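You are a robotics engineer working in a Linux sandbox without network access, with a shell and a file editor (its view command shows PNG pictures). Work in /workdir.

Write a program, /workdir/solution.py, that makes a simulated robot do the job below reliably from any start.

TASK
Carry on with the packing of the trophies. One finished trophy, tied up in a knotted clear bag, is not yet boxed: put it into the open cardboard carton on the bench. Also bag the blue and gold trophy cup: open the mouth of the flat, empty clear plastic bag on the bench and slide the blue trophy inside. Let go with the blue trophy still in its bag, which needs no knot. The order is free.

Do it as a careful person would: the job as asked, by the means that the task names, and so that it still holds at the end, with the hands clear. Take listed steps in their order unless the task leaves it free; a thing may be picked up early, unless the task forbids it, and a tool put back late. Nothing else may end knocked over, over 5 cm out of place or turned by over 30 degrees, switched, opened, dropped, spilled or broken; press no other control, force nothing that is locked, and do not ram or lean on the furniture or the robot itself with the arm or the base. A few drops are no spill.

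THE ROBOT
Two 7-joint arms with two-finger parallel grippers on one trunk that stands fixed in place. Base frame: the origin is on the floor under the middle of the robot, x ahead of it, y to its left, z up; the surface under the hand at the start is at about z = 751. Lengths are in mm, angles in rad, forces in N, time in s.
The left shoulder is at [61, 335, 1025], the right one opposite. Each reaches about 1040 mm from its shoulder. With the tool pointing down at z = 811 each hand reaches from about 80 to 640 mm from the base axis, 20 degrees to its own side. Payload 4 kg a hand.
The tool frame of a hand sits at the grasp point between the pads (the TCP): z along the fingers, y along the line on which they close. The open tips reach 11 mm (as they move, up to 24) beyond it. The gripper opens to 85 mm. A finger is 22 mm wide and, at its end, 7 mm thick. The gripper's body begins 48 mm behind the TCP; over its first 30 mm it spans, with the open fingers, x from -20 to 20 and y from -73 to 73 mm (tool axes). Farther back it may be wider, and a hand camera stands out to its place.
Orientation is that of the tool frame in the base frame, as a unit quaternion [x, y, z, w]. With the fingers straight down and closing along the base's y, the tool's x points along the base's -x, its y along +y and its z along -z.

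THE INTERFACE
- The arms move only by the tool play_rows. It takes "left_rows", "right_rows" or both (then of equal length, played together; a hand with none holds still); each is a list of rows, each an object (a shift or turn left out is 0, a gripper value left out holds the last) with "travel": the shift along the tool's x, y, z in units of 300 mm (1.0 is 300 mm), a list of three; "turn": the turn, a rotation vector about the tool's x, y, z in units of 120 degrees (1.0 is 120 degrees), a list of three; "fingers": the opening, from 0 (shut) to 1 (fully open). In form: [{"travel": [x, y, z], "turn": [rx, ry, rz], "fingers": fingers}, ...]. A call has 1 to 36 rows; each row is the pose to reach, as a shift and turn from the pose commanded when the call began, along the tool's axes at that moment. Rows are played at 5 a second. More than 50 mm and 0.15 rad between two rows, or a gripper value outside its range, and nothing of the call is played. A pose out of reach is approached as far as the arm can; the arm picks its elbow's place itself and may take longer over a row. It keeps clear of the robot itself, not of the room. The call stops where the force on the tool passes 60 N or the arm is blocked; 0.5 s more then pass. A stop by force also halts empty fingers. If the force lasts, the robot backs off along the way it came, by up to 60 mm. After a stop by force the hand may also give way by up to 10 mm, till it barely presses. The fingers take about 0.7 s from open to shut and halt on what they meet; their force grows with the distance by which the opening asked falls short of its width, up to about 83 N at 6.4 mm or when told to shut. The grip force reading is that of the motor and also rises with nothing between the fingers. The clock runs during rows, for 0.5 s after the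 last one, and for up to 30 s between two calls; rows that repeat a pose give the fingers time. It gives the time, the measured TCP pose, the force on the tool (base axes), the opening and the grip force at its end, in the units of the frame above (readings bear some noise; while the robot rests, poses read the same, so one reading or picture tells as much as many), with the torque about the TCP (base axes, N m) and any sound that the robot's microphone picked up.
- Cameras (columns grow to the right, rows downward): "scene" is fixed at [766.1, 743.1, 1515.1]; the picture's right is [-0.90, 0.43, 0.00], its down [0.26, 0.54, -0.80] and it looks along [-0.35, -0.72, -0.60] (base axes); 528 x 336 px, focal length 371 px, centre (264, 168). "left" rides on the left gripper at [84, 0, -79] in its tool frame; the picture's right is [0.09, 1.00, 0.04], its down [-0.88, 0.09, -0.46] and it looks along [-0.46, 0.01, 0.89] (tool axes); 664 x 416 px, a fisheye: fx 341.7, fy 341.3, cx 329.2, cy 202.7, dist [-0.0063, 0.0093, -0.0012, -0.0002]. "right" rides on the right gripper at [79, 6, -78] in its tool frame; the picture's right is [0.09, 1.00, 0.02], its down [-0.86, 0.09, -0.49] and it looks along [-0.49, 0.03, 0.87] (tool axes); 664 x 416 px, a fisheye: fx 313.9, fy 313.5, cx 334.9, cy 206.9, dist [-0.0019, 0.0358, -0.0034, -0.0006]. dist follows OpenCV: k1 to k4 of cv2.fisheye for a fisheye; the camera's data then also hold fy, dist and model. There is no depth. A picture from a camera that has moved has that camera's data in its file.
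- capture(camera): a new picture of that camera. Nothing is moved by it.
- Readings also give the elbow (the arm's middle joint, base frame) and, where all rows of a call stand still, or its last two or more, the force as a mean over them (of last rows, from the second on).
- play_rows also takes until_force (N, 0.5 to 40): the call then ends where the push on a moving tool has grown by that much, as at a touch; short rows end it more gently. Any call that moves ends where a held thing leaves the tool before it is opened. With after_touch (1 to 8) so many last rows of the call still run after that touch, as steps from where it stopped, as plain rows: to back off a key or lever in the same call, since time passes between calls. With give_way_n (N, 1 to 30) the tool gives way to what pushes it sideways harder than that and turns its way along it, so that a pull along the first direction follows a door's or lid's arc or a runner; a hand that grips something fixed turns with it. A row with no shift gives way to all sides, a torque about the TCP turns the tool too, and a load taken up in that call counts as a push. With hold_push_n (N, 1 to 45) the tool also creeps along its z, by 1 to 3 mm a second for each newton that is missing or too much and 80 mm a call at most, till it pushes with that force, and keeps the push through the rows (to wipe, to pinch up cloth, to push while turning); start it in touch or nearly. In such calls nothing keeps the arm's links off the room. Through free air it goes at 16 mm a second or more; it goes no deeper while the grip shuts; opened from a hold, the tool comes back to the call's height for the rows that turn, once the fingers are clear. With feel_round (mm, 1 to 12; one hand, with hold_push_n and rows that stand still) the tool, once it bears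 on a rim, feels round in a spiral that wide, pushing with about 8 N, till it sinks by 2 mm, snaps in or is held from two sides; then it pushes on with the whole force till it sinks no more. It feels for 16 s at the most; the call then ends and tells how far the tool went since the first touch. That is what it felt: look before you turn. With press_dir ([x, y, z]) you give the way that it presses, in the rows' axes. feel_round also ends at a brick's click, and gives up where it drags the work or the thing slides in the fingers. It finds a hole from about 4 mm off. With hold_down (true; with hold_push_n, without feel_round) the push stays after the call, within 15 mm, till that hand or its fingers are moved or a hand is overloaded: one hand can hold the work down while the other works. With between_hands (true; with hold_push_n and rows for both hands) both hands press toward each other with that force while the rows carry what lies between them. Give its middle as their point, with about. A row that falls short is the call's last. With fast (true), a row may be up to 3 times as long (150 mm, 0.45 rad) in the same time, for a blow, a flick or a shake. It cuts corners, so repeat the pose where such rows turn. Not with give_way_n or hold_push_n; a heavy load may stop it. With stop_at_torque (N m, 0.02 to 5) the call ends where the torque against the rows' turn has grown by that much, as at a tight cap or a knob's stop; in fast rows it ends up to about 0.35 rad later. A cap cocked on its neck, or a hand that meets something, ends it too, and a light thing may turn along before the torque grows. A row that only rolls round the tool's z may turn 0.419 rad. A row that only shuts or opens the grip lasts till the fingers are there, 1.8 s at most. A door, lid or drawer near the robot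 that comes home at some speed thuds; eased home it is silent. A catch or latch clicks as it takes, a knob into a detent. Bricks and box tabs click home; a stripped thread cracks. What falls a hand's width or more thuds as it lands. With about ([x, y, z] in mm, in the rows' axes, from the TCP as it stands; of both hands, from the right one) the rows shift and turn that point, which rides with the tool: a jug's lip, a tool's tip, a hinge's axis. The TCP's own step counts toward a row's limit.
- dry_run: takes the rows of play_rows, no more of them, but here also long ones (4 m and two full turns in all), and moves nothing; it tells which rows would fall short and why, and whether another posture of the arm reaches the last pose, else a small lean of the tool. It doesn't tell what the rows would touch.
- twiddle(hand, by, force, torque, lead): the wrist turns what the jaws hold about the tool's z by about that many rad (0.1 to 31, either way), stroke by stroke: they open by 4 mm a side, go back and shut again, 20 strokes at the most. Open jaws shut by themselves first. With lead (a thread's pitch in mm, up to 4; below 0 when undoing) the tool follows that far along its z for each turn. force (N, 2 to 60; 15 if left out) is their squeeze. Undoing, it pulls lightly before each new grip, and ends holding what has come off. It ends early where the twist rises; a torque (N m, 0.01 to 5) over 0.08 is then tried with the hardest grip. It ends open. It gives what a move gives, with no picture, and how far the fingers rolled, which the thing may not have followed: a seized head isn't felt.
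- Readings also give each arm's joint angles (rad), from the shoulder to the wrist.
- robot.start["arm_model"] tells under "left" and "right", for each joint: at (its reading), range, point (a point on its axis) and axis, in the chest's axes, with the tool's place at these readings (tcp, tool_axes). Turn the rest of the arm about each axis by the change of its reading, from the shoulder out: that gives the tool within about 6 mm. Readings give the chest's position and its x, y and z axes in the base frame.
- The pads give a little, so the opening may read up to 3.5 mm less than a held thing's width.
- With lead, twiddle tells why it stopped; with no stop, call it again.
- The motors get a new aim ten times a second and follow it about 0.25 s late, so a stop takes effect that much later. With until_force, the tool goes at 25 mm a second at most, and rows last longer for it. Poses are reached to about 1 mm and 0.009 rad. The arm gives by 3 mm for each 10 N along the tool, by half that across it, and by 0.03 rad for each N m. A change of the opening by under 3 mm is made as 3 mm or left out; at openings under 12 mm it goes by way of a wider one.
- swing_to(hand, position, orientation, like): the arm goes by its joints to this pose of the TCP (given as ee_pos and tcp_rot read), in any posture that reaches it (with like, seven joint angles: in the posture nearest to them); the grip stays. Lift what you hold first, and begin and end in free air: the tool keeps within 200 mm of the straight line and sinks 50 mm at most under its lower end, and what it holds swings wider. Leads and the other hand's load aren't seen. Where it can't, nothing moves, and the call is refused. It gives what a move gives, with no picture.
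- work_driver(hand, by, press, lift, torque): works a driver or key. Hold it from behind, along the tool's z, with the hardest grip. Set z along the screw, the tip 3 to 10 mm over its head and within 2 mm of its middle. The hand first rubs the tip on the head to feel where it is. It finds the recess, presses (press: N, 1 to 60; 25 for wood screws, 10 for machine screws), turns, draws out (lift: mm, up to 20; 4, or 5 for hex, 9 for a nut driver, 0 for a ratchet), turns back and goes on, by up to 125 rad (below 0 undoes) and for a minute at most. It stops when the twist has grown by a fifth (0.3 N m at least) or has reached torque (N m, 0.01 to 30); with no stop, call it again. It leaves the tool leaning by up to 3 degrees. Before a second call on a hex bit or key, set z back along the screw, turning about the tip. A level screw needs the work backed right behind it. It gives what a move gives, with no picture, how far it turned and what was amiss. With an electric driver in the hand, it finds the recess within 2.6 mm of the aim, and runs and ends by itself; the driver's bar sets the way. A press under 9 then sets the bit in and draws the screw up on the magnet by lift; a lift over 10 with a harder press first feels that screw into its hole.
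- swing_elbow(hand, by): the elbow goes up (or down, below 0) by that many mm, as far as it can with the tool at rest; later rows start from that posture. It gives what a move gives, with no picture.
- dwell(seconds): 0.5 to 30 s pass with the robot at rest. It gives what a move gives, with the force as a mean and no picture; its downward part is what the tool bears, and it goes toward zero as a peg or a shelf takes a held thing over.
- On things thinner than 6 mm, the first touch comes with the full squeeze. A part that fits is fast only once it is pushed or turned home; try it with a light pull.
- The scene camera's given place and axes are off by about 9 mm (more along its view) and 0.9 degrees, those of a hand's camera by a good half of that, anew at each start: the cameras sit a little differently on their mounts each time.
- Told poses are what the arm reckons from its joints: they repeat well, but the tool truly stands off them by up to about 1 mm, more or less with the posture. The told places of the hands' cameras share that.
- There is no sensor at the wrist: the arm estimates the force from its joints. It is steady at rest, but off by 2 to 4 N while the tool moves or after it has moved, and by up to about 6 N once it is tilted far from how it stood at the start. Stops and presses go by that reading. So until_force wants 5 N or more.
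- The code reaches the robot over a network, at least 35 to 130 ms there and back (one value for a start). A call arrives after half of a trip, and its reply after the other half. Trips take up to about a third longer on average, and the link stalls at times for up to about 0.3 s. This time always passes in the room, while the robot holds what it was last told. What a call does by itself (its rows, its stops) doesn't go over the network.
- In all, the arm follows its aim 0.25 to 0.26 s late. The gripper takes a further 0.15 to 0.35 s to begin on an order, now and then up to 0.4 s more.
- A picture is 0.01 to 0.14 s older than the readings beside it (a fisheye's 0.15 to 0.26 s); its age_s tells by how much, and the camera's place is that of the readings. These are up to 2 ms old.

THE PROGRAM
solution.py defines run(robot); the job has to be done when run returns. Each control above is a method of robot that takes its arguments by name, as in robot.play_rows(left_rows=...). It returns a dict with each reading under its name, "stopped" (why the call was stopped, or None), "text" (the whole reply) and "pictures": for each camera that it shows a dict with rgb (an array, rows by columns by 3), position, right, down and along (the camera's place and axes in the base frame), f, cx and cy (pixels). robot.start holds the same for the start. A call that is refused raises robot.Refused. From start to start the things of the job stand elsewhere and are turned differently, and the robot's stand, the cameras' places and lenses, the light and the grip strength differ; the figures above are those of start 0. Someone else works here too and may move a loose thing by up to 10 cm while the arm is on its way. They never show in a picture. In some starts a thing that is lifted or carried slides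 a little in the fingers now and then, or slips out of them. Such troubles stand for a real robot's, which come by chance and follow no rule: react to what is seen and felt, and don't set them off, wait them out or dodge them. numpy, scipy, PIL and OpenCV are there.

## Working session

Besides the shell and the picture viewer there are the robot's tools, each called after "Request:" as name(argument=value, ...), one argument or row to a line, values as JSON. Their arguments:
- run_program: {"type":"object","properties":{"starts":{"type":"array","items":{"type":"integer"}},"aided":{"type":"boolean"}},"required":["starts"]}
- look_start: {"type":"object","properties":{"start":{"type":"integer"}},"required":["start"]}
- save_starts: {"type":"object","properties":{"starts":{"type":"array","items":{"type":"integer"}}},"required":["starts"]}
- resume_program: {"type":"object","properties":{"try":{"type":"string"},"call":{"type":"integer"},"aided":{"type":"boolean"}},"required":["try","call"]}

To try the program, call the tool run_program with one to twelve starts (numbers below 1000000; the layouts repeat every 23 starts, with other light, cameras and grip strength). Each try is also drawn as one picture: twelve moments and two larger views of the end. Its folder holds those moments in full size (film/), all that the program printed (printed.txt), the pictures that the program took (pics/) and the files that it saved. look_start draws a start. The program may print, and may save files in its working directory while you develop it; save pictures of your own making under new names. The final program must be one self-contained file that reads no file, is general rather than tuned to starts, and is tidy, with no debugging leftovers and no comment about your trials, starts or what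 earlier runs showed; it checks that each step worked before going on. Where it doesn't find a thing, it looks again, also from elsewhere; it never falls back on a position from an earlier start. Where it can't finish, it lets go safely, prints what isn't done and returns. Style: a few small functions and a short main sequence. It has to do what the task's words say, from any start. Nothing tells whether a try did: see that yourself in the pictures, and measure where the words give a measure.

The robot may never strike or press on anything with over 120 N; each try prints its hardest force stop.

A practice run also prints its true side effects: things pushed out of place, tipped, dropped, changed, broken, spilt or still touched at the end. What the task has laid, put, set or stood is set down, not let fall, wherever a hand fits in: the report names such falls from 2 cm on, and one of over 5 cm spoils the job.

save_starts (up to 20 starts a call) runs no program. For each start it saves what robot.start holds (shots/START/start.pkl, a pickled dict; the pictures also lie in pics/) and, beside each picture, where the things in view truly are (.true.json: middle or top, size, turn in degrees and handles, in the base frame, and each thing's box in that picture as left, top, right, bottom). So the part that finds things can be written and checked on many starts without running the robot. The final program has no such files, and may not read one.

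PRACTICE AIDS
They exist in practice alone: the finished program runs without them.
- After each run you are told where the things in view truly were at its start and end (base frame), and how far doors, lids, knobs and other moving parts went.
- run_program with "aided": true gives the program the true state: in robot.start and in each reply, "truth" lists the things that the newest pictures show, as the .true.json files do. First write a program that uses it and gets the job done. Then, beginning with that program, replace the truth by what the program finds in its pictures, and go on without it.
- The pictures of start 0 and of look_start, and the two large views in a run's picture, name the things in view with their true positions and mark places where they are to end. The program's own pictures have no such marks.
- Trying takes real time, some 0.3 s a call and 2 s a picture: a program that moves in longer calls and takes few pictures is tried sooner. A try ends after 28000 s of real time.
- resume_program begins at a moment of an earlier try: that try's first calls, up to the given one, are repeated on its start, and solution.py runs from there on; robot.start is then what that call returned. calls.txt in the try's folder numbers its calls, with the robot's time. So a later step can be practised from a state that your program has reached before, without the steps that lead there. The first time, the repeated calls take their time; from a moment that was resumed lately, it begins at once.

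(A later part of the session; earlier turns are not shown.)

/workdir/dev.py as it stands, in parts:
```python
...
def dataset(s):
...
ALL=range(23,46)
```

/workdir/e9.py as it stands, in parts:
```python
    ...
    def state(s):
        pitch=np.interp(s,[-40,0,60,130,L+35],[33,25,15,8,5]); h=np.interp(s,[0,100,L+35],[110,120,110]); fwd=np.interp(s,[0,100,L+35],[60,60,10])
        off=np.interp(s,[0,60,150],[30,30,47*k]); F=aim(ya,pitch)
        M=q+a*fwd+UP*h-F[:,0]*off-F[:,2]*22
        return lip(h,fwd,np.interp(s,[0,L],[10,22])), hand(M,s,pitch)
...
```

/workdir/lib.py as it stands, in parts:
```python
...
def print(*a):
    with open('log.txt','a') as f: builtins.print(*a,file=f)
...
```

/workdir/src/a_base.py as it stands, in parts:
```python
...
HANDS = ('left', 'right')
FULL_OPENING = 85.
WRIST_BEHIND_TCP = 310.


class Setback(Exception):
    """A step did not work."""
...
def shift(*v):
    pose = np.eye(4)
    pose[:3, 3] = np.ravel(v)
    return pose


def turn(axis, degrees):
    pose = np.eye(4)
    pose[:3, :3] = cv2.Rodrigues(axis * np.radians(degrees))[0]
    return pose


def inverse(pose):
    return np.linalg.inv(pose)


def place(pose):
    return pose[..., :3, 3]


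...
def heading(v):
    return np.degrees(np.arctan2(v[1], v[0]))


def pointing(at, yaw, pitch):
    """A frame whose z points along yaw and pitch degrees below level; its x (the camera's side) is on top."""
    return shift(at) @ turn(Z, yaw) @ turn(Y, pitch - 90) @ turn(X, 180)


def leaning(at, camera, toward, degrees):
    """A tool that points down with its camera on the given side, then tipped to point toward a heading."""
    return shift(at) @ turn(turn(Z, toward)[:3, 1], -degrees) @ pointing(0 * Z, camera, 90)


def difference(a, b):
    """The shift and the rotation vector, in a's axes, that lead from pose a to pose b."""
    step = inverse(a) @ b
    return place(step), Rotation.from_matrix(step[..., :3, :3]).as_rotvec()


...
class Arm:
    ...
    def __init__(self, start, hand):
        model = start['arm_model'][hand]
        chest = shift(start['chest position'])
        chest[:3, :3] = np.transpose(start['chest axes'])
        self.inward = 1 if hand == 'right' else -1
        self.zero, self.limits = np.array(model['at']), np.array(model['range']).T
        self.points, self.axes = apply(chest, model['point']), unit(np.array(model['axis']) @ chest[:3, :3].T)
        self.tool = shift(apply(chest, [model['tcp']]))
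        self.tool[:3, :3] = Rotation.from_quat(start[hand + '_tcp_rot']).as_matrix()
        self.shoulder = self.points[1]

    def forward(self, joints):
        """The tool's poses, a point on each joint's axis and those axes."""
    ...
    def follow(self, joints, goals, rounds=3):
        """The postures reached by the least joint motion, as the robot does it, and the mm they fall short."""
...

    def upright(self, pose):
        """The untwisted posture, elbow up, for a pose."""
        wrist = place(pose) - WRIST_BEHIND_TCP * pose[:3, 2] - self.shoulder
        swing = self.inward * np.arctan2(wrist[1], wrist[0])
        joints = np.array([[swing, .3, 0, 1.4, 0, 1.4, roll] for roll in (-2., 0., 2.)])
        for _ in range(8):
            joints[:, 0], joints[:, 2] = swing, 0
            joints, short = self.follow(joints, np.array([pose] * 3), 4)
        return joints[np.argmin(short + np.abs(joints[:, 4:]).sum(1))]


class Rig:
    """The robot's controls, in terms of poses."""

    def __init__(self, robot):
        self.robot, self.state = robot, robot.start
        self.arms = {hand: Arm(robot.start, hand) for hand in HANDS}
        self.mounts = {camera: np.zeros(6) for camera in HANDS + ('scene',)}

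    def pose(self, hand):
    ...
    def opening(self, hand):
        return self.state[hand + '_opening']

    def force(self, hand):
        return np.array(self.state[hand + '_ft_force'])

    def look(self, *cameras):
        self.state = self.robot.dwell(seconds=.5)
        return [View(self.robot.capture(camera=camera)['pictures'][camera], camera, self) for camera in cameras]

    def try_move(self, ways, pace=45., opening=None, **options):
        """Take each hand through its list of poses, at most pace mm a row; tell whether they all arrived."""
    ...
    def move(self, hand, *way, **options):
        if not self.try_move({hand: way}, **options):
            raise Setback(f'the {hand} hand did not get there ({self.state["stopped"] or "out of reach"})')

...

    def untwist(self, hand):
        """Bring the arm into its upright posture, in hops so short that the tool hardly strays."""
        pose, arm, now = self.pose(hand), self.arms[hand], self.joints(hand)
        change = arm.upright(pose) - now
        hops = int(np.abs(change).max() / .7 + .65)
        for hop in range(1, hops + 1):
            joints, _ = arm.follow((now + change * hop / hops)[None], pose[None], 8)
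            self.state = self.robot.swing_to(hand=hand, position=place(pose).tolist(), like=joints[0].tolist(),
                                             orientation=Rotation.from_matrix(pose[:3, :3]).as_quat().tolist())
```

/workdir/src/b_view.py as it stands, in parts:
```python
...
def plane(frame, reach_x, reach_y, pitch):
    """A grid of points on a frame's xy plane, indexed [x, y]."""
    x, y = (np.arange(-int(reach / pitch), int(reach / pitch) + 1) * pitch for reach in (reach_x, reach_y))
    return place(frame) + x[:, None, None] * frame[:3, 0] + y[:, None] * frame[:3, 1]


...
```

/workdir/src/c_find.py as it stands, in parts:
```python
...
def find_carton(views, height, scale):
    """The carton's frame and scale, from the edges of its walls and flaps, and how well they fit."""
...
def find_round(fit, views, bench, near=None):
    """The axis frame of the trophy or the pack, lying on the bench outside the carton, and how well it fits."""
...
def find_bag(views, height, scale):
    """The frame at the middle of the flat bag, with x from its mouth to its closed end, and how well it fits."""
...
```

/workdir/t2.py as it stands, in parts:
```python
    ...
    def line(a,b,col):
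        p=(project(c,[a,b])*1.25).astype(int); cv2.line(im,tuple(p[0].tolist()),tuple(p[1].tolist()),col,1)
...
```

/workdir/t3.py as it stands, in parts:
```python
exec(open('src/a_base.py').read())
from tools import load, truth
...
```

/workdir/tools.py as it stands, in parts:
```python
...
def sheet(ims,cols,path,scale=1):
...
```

View /workdir/v/s.png

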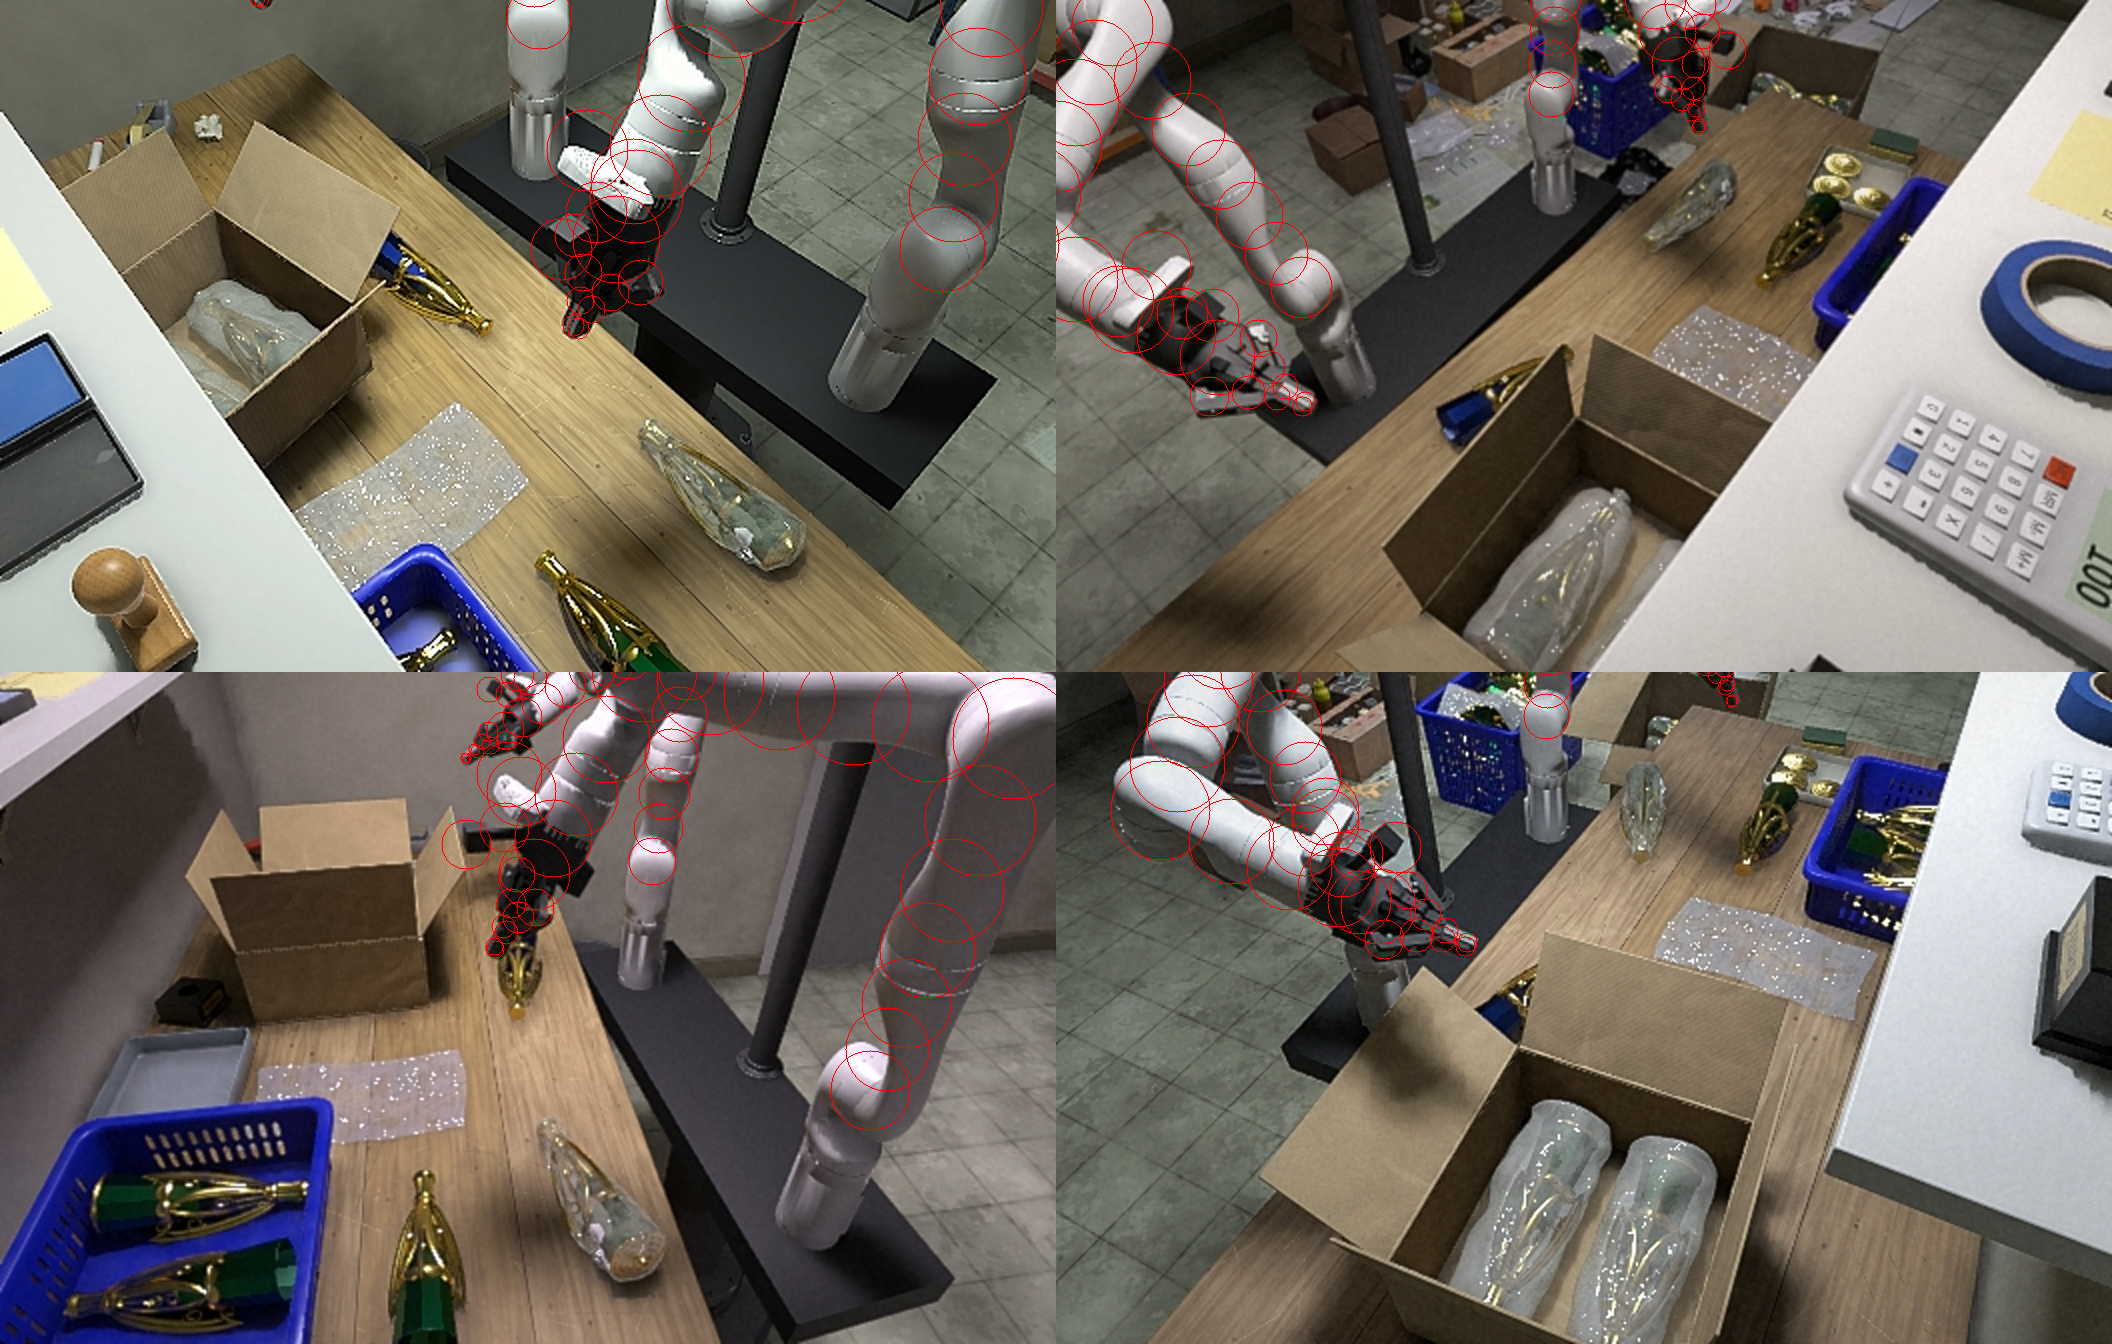

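```bash
cd /workdir && cat runs/021_start23/calls.txt | cut -c1-200 | head -20; python - <<'EOF'
s=open('src/a_base.py').read()
a=s.index('    def upright'); b=s.index('class Rig')
new='''    def upright(self, goals):
        """The untwisted postures, elbow up, for many poses, and the mm they fall short."""
        (stretched,), (points,), (axes,) = self.forward(np.zeros((1, 7)))
        upper, fore, hand = np.linalg.norm(np.diff([*points[1::2], place(stretched)], axis=0), axis=1)
        x, y, z = (place(goals) - hand * goals[:, :3, 2] - self.shoulder).T
        bend = np.arccos(np.clip((x ** 2 + y ** 2 + z ** 2 - upper ** 2 - fore ** 2) / (2 * upper * fore), -1, .99))
        swing = np.arctan2(y, x)
        bow = np.arctan2(np.hypot(x, y), z) - np.arctan2(fore * np.sin(bend), upper + fore * np.cos(bend))
        forearm = Rotation.from_euler('ZY', np.column_stack([swing, bow + bend]))
        wrist = forearm.inv() * Rotation.from_matrix(goals[:, :3, :3] @ stretched[:3, :3].T)
        joints = np.column_stack([swing, bow, 0 * bow, bend, wrist.as_euler('ZYZ')])
        return self.follow(joints * np.sign(axes.sum(1)), goals)


'''
s=s[:a]+new+s[b:]
s=s.replace("        self.inward = 1 if hand == 'right' else -1\n","").replace("WRIST_BEHIND_TCP = 310.\n","")
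a=s.index('    def untwist')
s=s[:a]+'''    def swing(self, hand, joints):
        """Go to a posture by the joints, in hops so short that the tool keeps to the way planned."""
        now = self.joints(hand)
        hops = np.linspace(now, joints, int(np.abs(joints - now).max() / .7 + 1.97))[1:]
        for hop, pose in zip(hops, self.arms[hand].forward(hops)[0]):
            self.state = self.robot.swing_to(hand=hand, position=place(pose).tolist(), like=hop.tolist(),
                                             orientation=Rotation.from_matrix(pose[:3, :3]).as_quat().tolist())
            if self.state['stopped']:
                raise Setback(f'the {hand} arm was stopped ({self.state["stopped"]})')

    def untwist(self, hand):
        """Bring the arm into its upright posture while the tool stays where it is."""
        pose, arm, now = self.pose(hand)[None], self.arms[hand], self.joints(hand)
        change = arm.upright(pose)[0] - now
        hops = int(np.abs(change).max() / .6 + .65)
        for hop in range(1, hops + 1):
            self.swing(hand, arm.follow(now + change * hop / hops, pose, 8)[0][0])
'''
open('src/a_base.py','w').write(s)
EOF
python - <<'EOF'
from dev import *
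rig,views,tr=dataset(23)
for h in HANDS:
    a=rig.arms[h]; sg=1 if h=='left' else -1
    print(a.forward(np.zeros((1,7)))[2][0].round())
    print(a.upright(np.array([leaning([360,220*sg,1150],180,0,0),leaning([560,220*sg,850],0,0,20),pointing([400,300*sg,800],-90*sg,20),pointing([400,0,900],6,30)])))
    t=time.time(); a.upright(np.array([leaning([360,220*sg,1150],180,0,0)]*2000)); print(time.time()-t)
EOF
cat > e14.py <<'EOF'

from types import SimpleNamespace as NS
import time
np.set_printoptions(precision=2,suppress=True)
def run(robot):
    rig=Rig(robot); T=robot.start['truth']; car=[t for t in T if t['name']=='packing carton'][0]
    k=car['size'][0]/293; zt=car['foot_top_z'][0]
    B=NS(height=zt,scale=k,carton=shift(*car['centre'][:2],zt)@turn(Z,car['yaw']))
    rig.move('left',leaning([360,260,zt+350],180,0,0),opening=85); rig.untwist('left')
    P,f=find_round(pack_fit,rig.look('left'),B)
    def grip(P,a,h=0): return P@shift(h,0,a*k)@turn(Y,-84)
    for a in (30,0,-30,-70,60,15):
        G=grip(P,a)
        rig.move('left',shift(110*Z)@G,opening=85)
        P2,f=find_round(pack_fit,rig.look('left'),B,P); print('fit',round(f,2),difference(P,P2)); P=P2
        G=grip(P,a); t0=time.time()
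        rig.move('left',shift(60*Z)@G); rig.state=robot.dwell(seconds=1); f0=rig.force('left'); m0=np.array(rig.state['left_wrist_torque'])
        ok=rig.try_move({'left':[G]},pace=10,until_force=8)
        if ok:
            o=rig.grip('left',0,3); rig.look('left')
            rig.move('left',shift(60*Z)@G,pace=15); rig.state=robot.dwell(seconds=1)
            print(a,'opening',round(o/k,1),round(rig.opening('left')/k,1),rig.state['left_finger_force'],rig.force('left')-f0,np.array(rig.state['left_wrist_torque'])-m0)
            rig.look('left','scene')
            rig.move('left',G,pace=10); rig.grip('left',85,3)
        else: print(a,'stop',rig.state['stopped'],place(rig.pose('left'))-place(G))
        rig.move('left',shift(110*Z)@G); print(round(time.time()-t0))
EOF
cat src/*.py e14.py > solution.py
```

```text
1 1.7 s play_rows
2 4.0 s swing_to
3 6.8 s swing_to
4 9.4 s swing_to
5 10.4 s dwell
6 10.5 s capture
7 10.6 s capture
8 13.7 s play_rows
9 14.8 s dwell
10 14.9 s capture
11 14.9 s capture
12 17.9 s play_rows
13 19.0 s dwell
14 19.1 s capture
15 19.1 s capture
16 22.8 s play_rows
17 23.9 s dwell
18 23.9 s capture
19 24.0 s capture
20 25.1 s dwell
[[ 0.  0. -1.]
 [ 0.  1.  0.]
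 [ 0. -0.  1.]
 [ 0.  1. -0.]
 [ 0.  0.  1.]
 [ 0.  1.  0.]
 [ 0. -0.  1.]]
(array([[ 0.36,  0.01,  0.01,  1.51, -0.  ,  1.62,  2.79],
       [ 0.26,  0.53, -0.01,  1.94,  0.28,  0.35, -0.52],
       [-0.66,  1.1 ,  0.  ,  1.87, -0.87,  1.33,  2.99],
       [ 1.37,  0.68,  0.  ,  2.13,  1.48,  1.04, -2.76]]), array([0.  , 0.  , 2.91, 0.  ]))
0.023689985275268555
[[ 0.  0.  1.]
 [ 0.  1.  0.]
 [-0.  0. -1.]
 [ 0.  1. -0.]
 [-0.  0. -1.]
 [ 0.  1.  0.]
 [ 0.  0. -1.]]
(array([[ 0.35,  0.01,  0.01,  1.51,  0.  ,  1.62,  2.79],
       [ 0.27,  0.53, -0.  ,  1.94,  0.27,  0.35, -0.51],
       [-0.66,  1.1 ,  0.  ,  1.87, -0.87,  1.33,  2.99],
       [ 1.33,  0.64, -0.  ,  2.31,  1.8 ,  0.99, -2.92]]), array([0.  , 0.  , 2.75, 0.  ]))
0.0235898494720459
```

Request:
run_program(
  starts=[23,37],
  aided=true,
)

```text
start 23: the program ran to its end; ended at 111 s after 86 calls; force stops 0; side effects: stock cup lies mostly off the cloth; picture: runs/023_start23/film.png
truly, at the start (base frame, mm): knotted trophy pack middle [364.0, 293.0, 775.0], turned -1.0 degrees; packing carton middle [704.0, -302.0, 822.0], turned -83.0 degrees; trophy cup middle [398.0, -217.0, 783.0], turned 86.0 degrees; clear plastic bag middle [660.0, 24.0, 753.0]; packing carton near flap middle [512.0, -327.0, 944.0], turned to 140.3 degrees (shut 0.0, open 140.0); packing carton left flap middle [680.0, -119.0, 953.0], turned to 125.1 degrees (shut 0.0, open 125.0); trophy cup middle [585.0, 314.0, 783.0], turned -104.0 degrees; trophy lid middle [626.0, -193.0, 794.0], turned -68.0 degrees; bagged trophy middle [640.0, -308.0, 788.0]; trophy cup middle [641.0, -311.0, 790.0], turned -68.0 degrees; packing carton right flap middle [724.0, -462.0, 963.0], turned to 104.0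 degrees (shut 0.0, open 110.0)
truly, at the end (base frame, mm): knotted trophy pack middle [346.0, 292.0, 775.0], turned -7.0 degrees; packing carton middle [704.0, -302.0, 822.0], turned -83.0 degrees; trophy cup middle [398.0, -217.0, 783.0], turned 86.0 degrees; clear plastic bag middle [660.0, 24.0, 753.0]; packing carton near flap middle [512.0, -327.0, 944.0], turned to 140.3 degrees (shut 0.0, open 140.0); trophy cup middle [585.0, 314.0, 783.0], turned -104.0 degrees; packing carton left flap middle [680.0, -119.0, 953.0], turned to 125.1 degrees (shut 0.0, open 125.0); trophy lid middle [563.0, 563.0, 767.0], turned -8.0 degrees; trophy lid middle [626.0, -193.0, 794.0], turned -68.0 degrees; bagged trophy middle [640.0, -308.0, 788.0]; trophy cup middle [641.0, -311.0, 790.0], turned -68.0 degrees; trophy lid middle [642.0, 552.0, 767.0], turned -8.0 degrees; packing carton right flap middle [724.0, -462.0, 963.0], turned to 104.0 degrees (shut 0.0, open 110.0); lid tray middle [608.0, 597.0, 763.0], turned -8.0 degrees
truly, parts that move: packing carton near flap turns from 0 (shut) to 140 (open) degrees: 140.3 at the start, 140.3 to 140.3 on the way, 140.3 at the end; packing carton left flap turns from 0 (shut) to 125 (open) degrees: 125.1 at the start, 125.1 to 125.1 on the way, 125.1 at the end; packing carton right flap turns from 0 (shut) to 110 (open) degrees: 104 at the start, 104 to 104 on the way, 104 at the end
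fit 0.89 (array([ 2.3 ,  5.27, 21.84]), array([-0.01, -0.  ,  0.  ]))
30 opening 57.6 57.6 58.8 [ 0.1  0.7 -0.1] [-0.21 -0.12  0.02]
23
fit 0.9 (array([-0.8 ,  3.24, -7.64]), array([-0.,  0.,  0.]))
0 stop stopped in row 7 (left hand): the force on the tool changed by as much as was asked; the commanded pose now lies on the row's line, as far along as the tool got [-0.    0.44  3.3 ]
6
fit 0.84 (array([ 0.07, -0.37,  0.68]), array([-0.01, -0.  ,  0.  ]))
-30 stop stopped in row 7 (left hand): the force on the tool changed by as much as was asked; the commanded pose now lies on the row's line, as far along as the tool got [0.35 0.63 2.66]
7
fit 0.77 (array([-0.03,  0.26, -0.29]), array([-0.01, -0.  ,  0.  ]))
-70 opening 68.4 68.4 59.6 [ 0.3  0.7 -3. ] [ 0.05 -0.07  0.19]
22
fit 0.92 (array([-0.07,  8.13, -0.62]), array([ 0.02, -0.  , -0.  ]))
60 opening 52.0 52.0 60.4 [-0.2 -0.5 -0.6] [-0.04 -0.02  0.29]
22
fit 0.91 (array([0.25, 1.83, 2.39]), array([-0.05, -0.  ,  0.01]))
15 opening 62.5 62.5 60.3 [ 1.1  1.4 -0.9] [-0.23  0.23 -0.45]
22

start 37: the program ran to its end; ended at 77 s after 55 calls; force stops 0; side effects: stock cup lies mostly off the cloth; picture: runs/023_start37/film.png
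truly, at the start (base frame, mm): knotted trophy pack middle [333.0, 365.0, 881.0], turned 22.0 degrees; packing carton middle [903.0, -524.0, 934.0], turned -78.0 degrees; trophy cup middle [362.0, -211.0, 890.0], turned 92.0 degrees; clear plastic bag middle [664.0, 95.0, 857.0]
truly, at the end (base frame, mm): knotted trophy pack middle [328.0, 365.0, 881.0], turned 21.0 degrees; packing carton middle [903.0, -524.0, 934.0], turned -78.0 degrees; trophy cup middle [362.0, -211.0, 890.0], turned 92.0 degrees; clear plastic bag middle [664.0, 95.0, 857.0]; trophy cup middle [543.0, 408.0, 890.0], turned -78.0 degrees; trophy lid middle [538.0, 648.0, 872.0], turned -29.0 degrees; trophy lid middle [461.0, 692.0, 872.0], turned -29.0 degrees; lid tray middle [522.0, 709.0, 868.0], turned -29.0 degrees
fit 0.94 (array([ 0.35, -0.13,  3.31]), array([ 0.02,  0.  , -0.  ]))
30 stop stopped in row 7 (left hand): the force on the tool changed by as much as was asked; the commanded pose now lies on the row's line, as far along as the tool got [-0.16  0.13  2.5 ]
7
fit 0.92 (array([ 0.17, -4.1 ,  1.66]), array([ 0.03,  0.  , -0.  ]))
0 stop stopped in row 6 (left hand): the force on the tool changed by as much as was asked; the commanded pose now lies on the row's line, as far along as the tool got [-0.17  0.56  8.29]
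6
fit 0.81 (array([-0.15, -0.53, -1.46]), array([-0.,  0.,  0.]))
-30 stop stopped in row 6 (left hand): the force on the tool changed by as much as was asked; the commanded pose now lies on the row's line, as far along as the tool got [-0.02 -0.16  7.88]
7
fit 0.74 (array([-0.01, -2.66, -0.07]), array([ 0.03, -0.  , -0.  ]))
-70 stop stopped in row 7 (left hand): the force on the tool changed by as much as was asked; the commanded pose now lies on the row's line, as far along as the tool got [ 0.59 -0.06  7.4 ]
7
fit 0.92 (array([-0.05,  7.79, -0.45]), array([-0.08, -0.  ,  0.01]))
60 opening 54.8 54.3 26.0 [0.  2.  0.3] [-0.34  0.04  0.13]
22
fit 0.96 (array([-0.15,  3.43, -1.45]), array([ 0.02, -0.  , -0.  ]))
15 stop stopped in row 7 (left hand): the force on the tool changed by as much as was asked; the commanded pose now lies on the row's line, as far along as the tool got [ 0.92 -0.36  5.15]
6
```

```bash
cd /workdir && cat sh.py; ls runs/023_start23/pics | head -50; python sh.py 023_start23 4 0:15 0.75
```

```text
import sys,glob,os
from tools import *
run=sorted(glob.glob('runs/'+sys.argv[1]+'*'))[-1] if sys.argv[1]!='last' else sorted(glob.glob('runs/*'))[-1]
fs=sorted(glob.glob(run+'/pics/*.png'))
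fs=[f for f in fs if not os.path.basename(f).startswith('000')]
cols=int(sys.argv[2]) if len(sys.argv)>2 else 3
if len(sys.argv)>3 and sys.argv[3]!='all': fs=eval('fs['+sys.argv[3]+']') if ':' in sys.argv[3] else [fs[int(i)] for i in sys.argv[3].split(',')]
sc=float(sys.argv[4]) if len(sys.argv)>4 else 1
ims=[]
for f in fs:
    im=np.array(Image.open(f).convert('RGB')); cv2.putText(im,os.path.basename(f)[:-4],(5,18),0,0.6,(255,0,0),2); ims.append(im)
sheet(ims,cols,'v/s.png',sc); print(run,len(fs))
000_left.json
000_left.png
000_right.json
000_right.png
000_scene.json
000_scene.png
004_left.json
004_left.png
008_left.json
008_left.png
015_left.json
015_left.png
020_left.json
020_left.png
021_scene.json
021_scene.png
028_left.json
028_left.png
036_left.json
036_left.png
045_left.json
045_left.png
052_left.json
052_left.png
057_left.json
057_left.png
058_scene.json
058_scene.png
065_left.json
065_left.png
073_left.json
073_left.png
078_left.json
078_left.png
079_scene.json
079_scene.png
086_left.json
086_left.png
093_left.json
093_left.png
098_left.json
098_left.png
099_scene.json
099_scene.png
runs/023_start23 15
```

View /workdir/v/s.png

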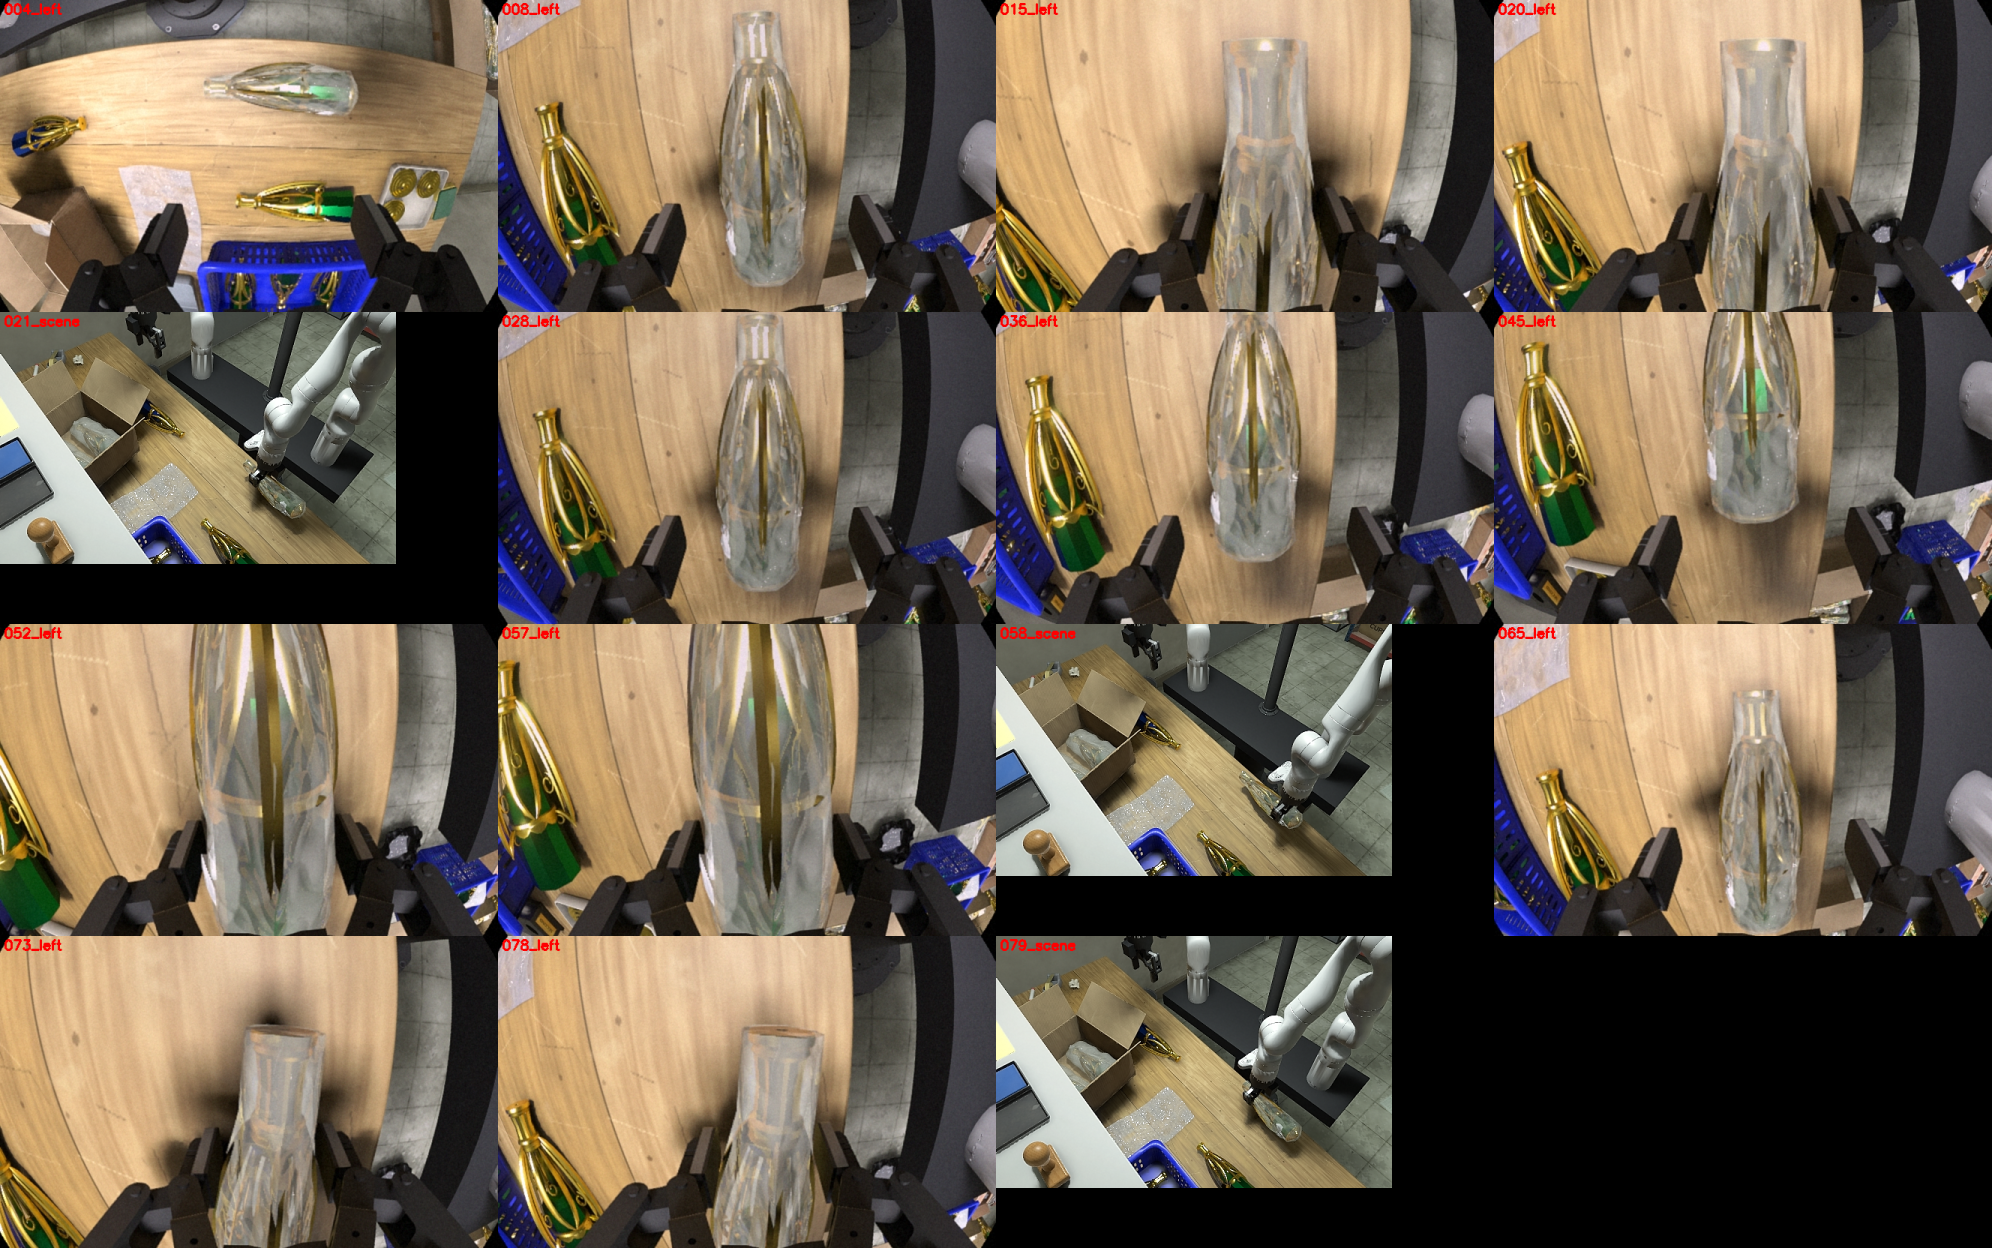

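```bash
cd /workdir && cat > t14.py <<'EOF'
from dev import *
from types import SimpleNamespace as NS
out={}; ims=[]
for s in ALL:
    rig,views,tr=dataset(s)
    C,k,f=find_carton([views[i] for i in (6,7,8,10,11)],tr['zv'],tr['zv']/756)
    B=NS(height=tr['zv'],scale=k,carton=C)
    B.trophy,f1=find_round(trophy_fit,[views[i] for i in (3,4,7)],B)
    B.pack,f2=find_round(pack_fit,[views[i] for i in (3,5,9)],B)
    B.bag,f3=find_bag([views[i] for i in (3,6,9)],B.height,k)
    out[s]=B; I=inverse(B.bag)
    print(s,round(k,2),'bag',place(B.bag).round(),round(heading(B.bag[:,0])),*[x for n,c in(('pack',2),('trophy',2),('carton',0)) for x in (n,(place(I@getattr(B,n))[:2]/k).round(),round(heading((I@getattr(B,n))[:,c])))])
    g=plane(B.bag@shift(-150*k,-100*k,0)@turn(Z,180)@np.diag([k,k,1,1]),360,750,3.)
    top=lambda v:np.dstack([v.at(v.rgb[...,c],g) for c in range(3)])
    a,b=top(views[3]),top(views[4]); m=np.arange(a.shape[1])[None,:,None]<230
    im=np.where(m,a,b); im=np.where(np.isnan(im),np.where(m,b,a),im); im=np.nan_to_num(im).astype(np.uint8).copy()
    for x in (-155,-300,-400): cv2.line(im,(0,int(120-(x+150)/3)),(500,int(120-(x+150)/3)),(255,0,0),1)
    cv2.putText(im,str(s),(5,18),0,.6,(255,0,0),2); ims.append(im)
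pickle.dump(out,open('v/bench.pkl','wb')); sheet(ims,4,'v/s.png')
EOF
python t14.py
```

```text
23 1.0 bag [655.  24. 752.] -5 pack [-318.  242.] -91 trophy [-237. -263.] 100 carton [  78. -321.] -78
24 1.13 bag [719.  93. 865.] -1 pack [-303.  243.] -82 trophy [-276. -266.] 81 carton [  51. -530.] -12
25 1.13 bag [710.  98. 857.] 1 pack [-300.  232.] -75 trophy [-275. -263.] 80 carton [  28. -358.] -9
26 1.11 bag [708.  47. 850.] -5 pack [-298.  245.] -91 trophy [-272. -265.] 81 carton [  41. -428.] 96
27 1.1 bag [835. 151. 834.] -5 pack [-276.  235.] -91 trophy [-278. -261.] 80 carton [ 138. -575.] -108
28 1.1 bag [687. -20. 825.] -7 pack [-302.  222.] -73 trophy [-273. -265.] 80 carton [  46. -345.] 3
29 1.11 bag [709. 104. 830.] -1 pack [-296.  257.] -86 trophy [-274. -265.] 81 carton [ 150. -608.] -39
30 1.13 bag [644.   2. 854.] -3 pack [-310.  232.] -69 trophy [-273. -266.] 80 carton [ -27. -577.] -85
31 1.13 bag [718.  77. 848.] 2 pack [-301.  238.] -76 trophy [-273. -264.] 81 carton [  14. -312.] -176
32 0.99 bag [648.  59. 751.] -2 pack [-282.  244.] -93 trophy [-237. -265.] 100 carton [  59. -529.] 135
33 1.14 bag [726. 134. 868.] 2 pack [-292.  237.] -75 trophy [-273. -261.] 80 carton [  94. -505.] 41
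34 1.09 bag [663. 107. 819.] 1 pack [-300.  221.] -87 trophy [-274. -266.] 81 carton [  60. -545.] 83
35 0.98 bag [634. 126. 741.] 5 pack [-313.  239.] -68 trophy [-271. -265.] 82 carton [ 104. -611.] 0
36 0.99 bag [637.  39. 751.] 0 pack [-303.  238.] -66 trophy [-274. -262.] 80 carton [ 117. -497.] -131
37 1.13 bag [662.  96. 854.] 2 pack [-289.  246.] -72 trophy [-277. -263.] 80 carton [ 197. -558.] -80
38 1.13 bag [697. -16. 846.] -5 pack [-287.  239.] -67 trophy [-270. -267.] 81 carton [ 157. -535.] 14
39 1.1 bag [705.   1. 834.] -5 pack [-292.  248.] -87 trophy [-275. -261.] 80 carton [  57. -540.] 0
40 0.99 bag [643. -23. 749.] -5 pack [-298.  246.] -85 trophy [-274. -269.] 81 carton [ 118. -540.] -26
41 0.99 bag [659. -53. 743.] -6 pack [-303.  238.] -87 trophy [-237. -268.] 101 carton [  -5. -274.] -2
42 1.13 bag [652.  83. 849.] -1 pack [-299.  251.] -75 trophy [-239. -266.] 99 carton [  54. -493.] 116
43 1.01 bag [633. 115. 756.] 5 pack [-305.  233.] -77 trophy [-276. -267.] 81 carton [ 100. -620.] 175
44 1.14 bag [703.  75. 868.] 1 pack [-298.  235.] -69 trophy [-239. -264.] 100 carton [  75. -488.] 109
45 0.98 bag [671.  19. 743.] -5 pack [-313.  230.] -69 trophy [-276. -264.] 81 carton [  92. -361.] 2
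```

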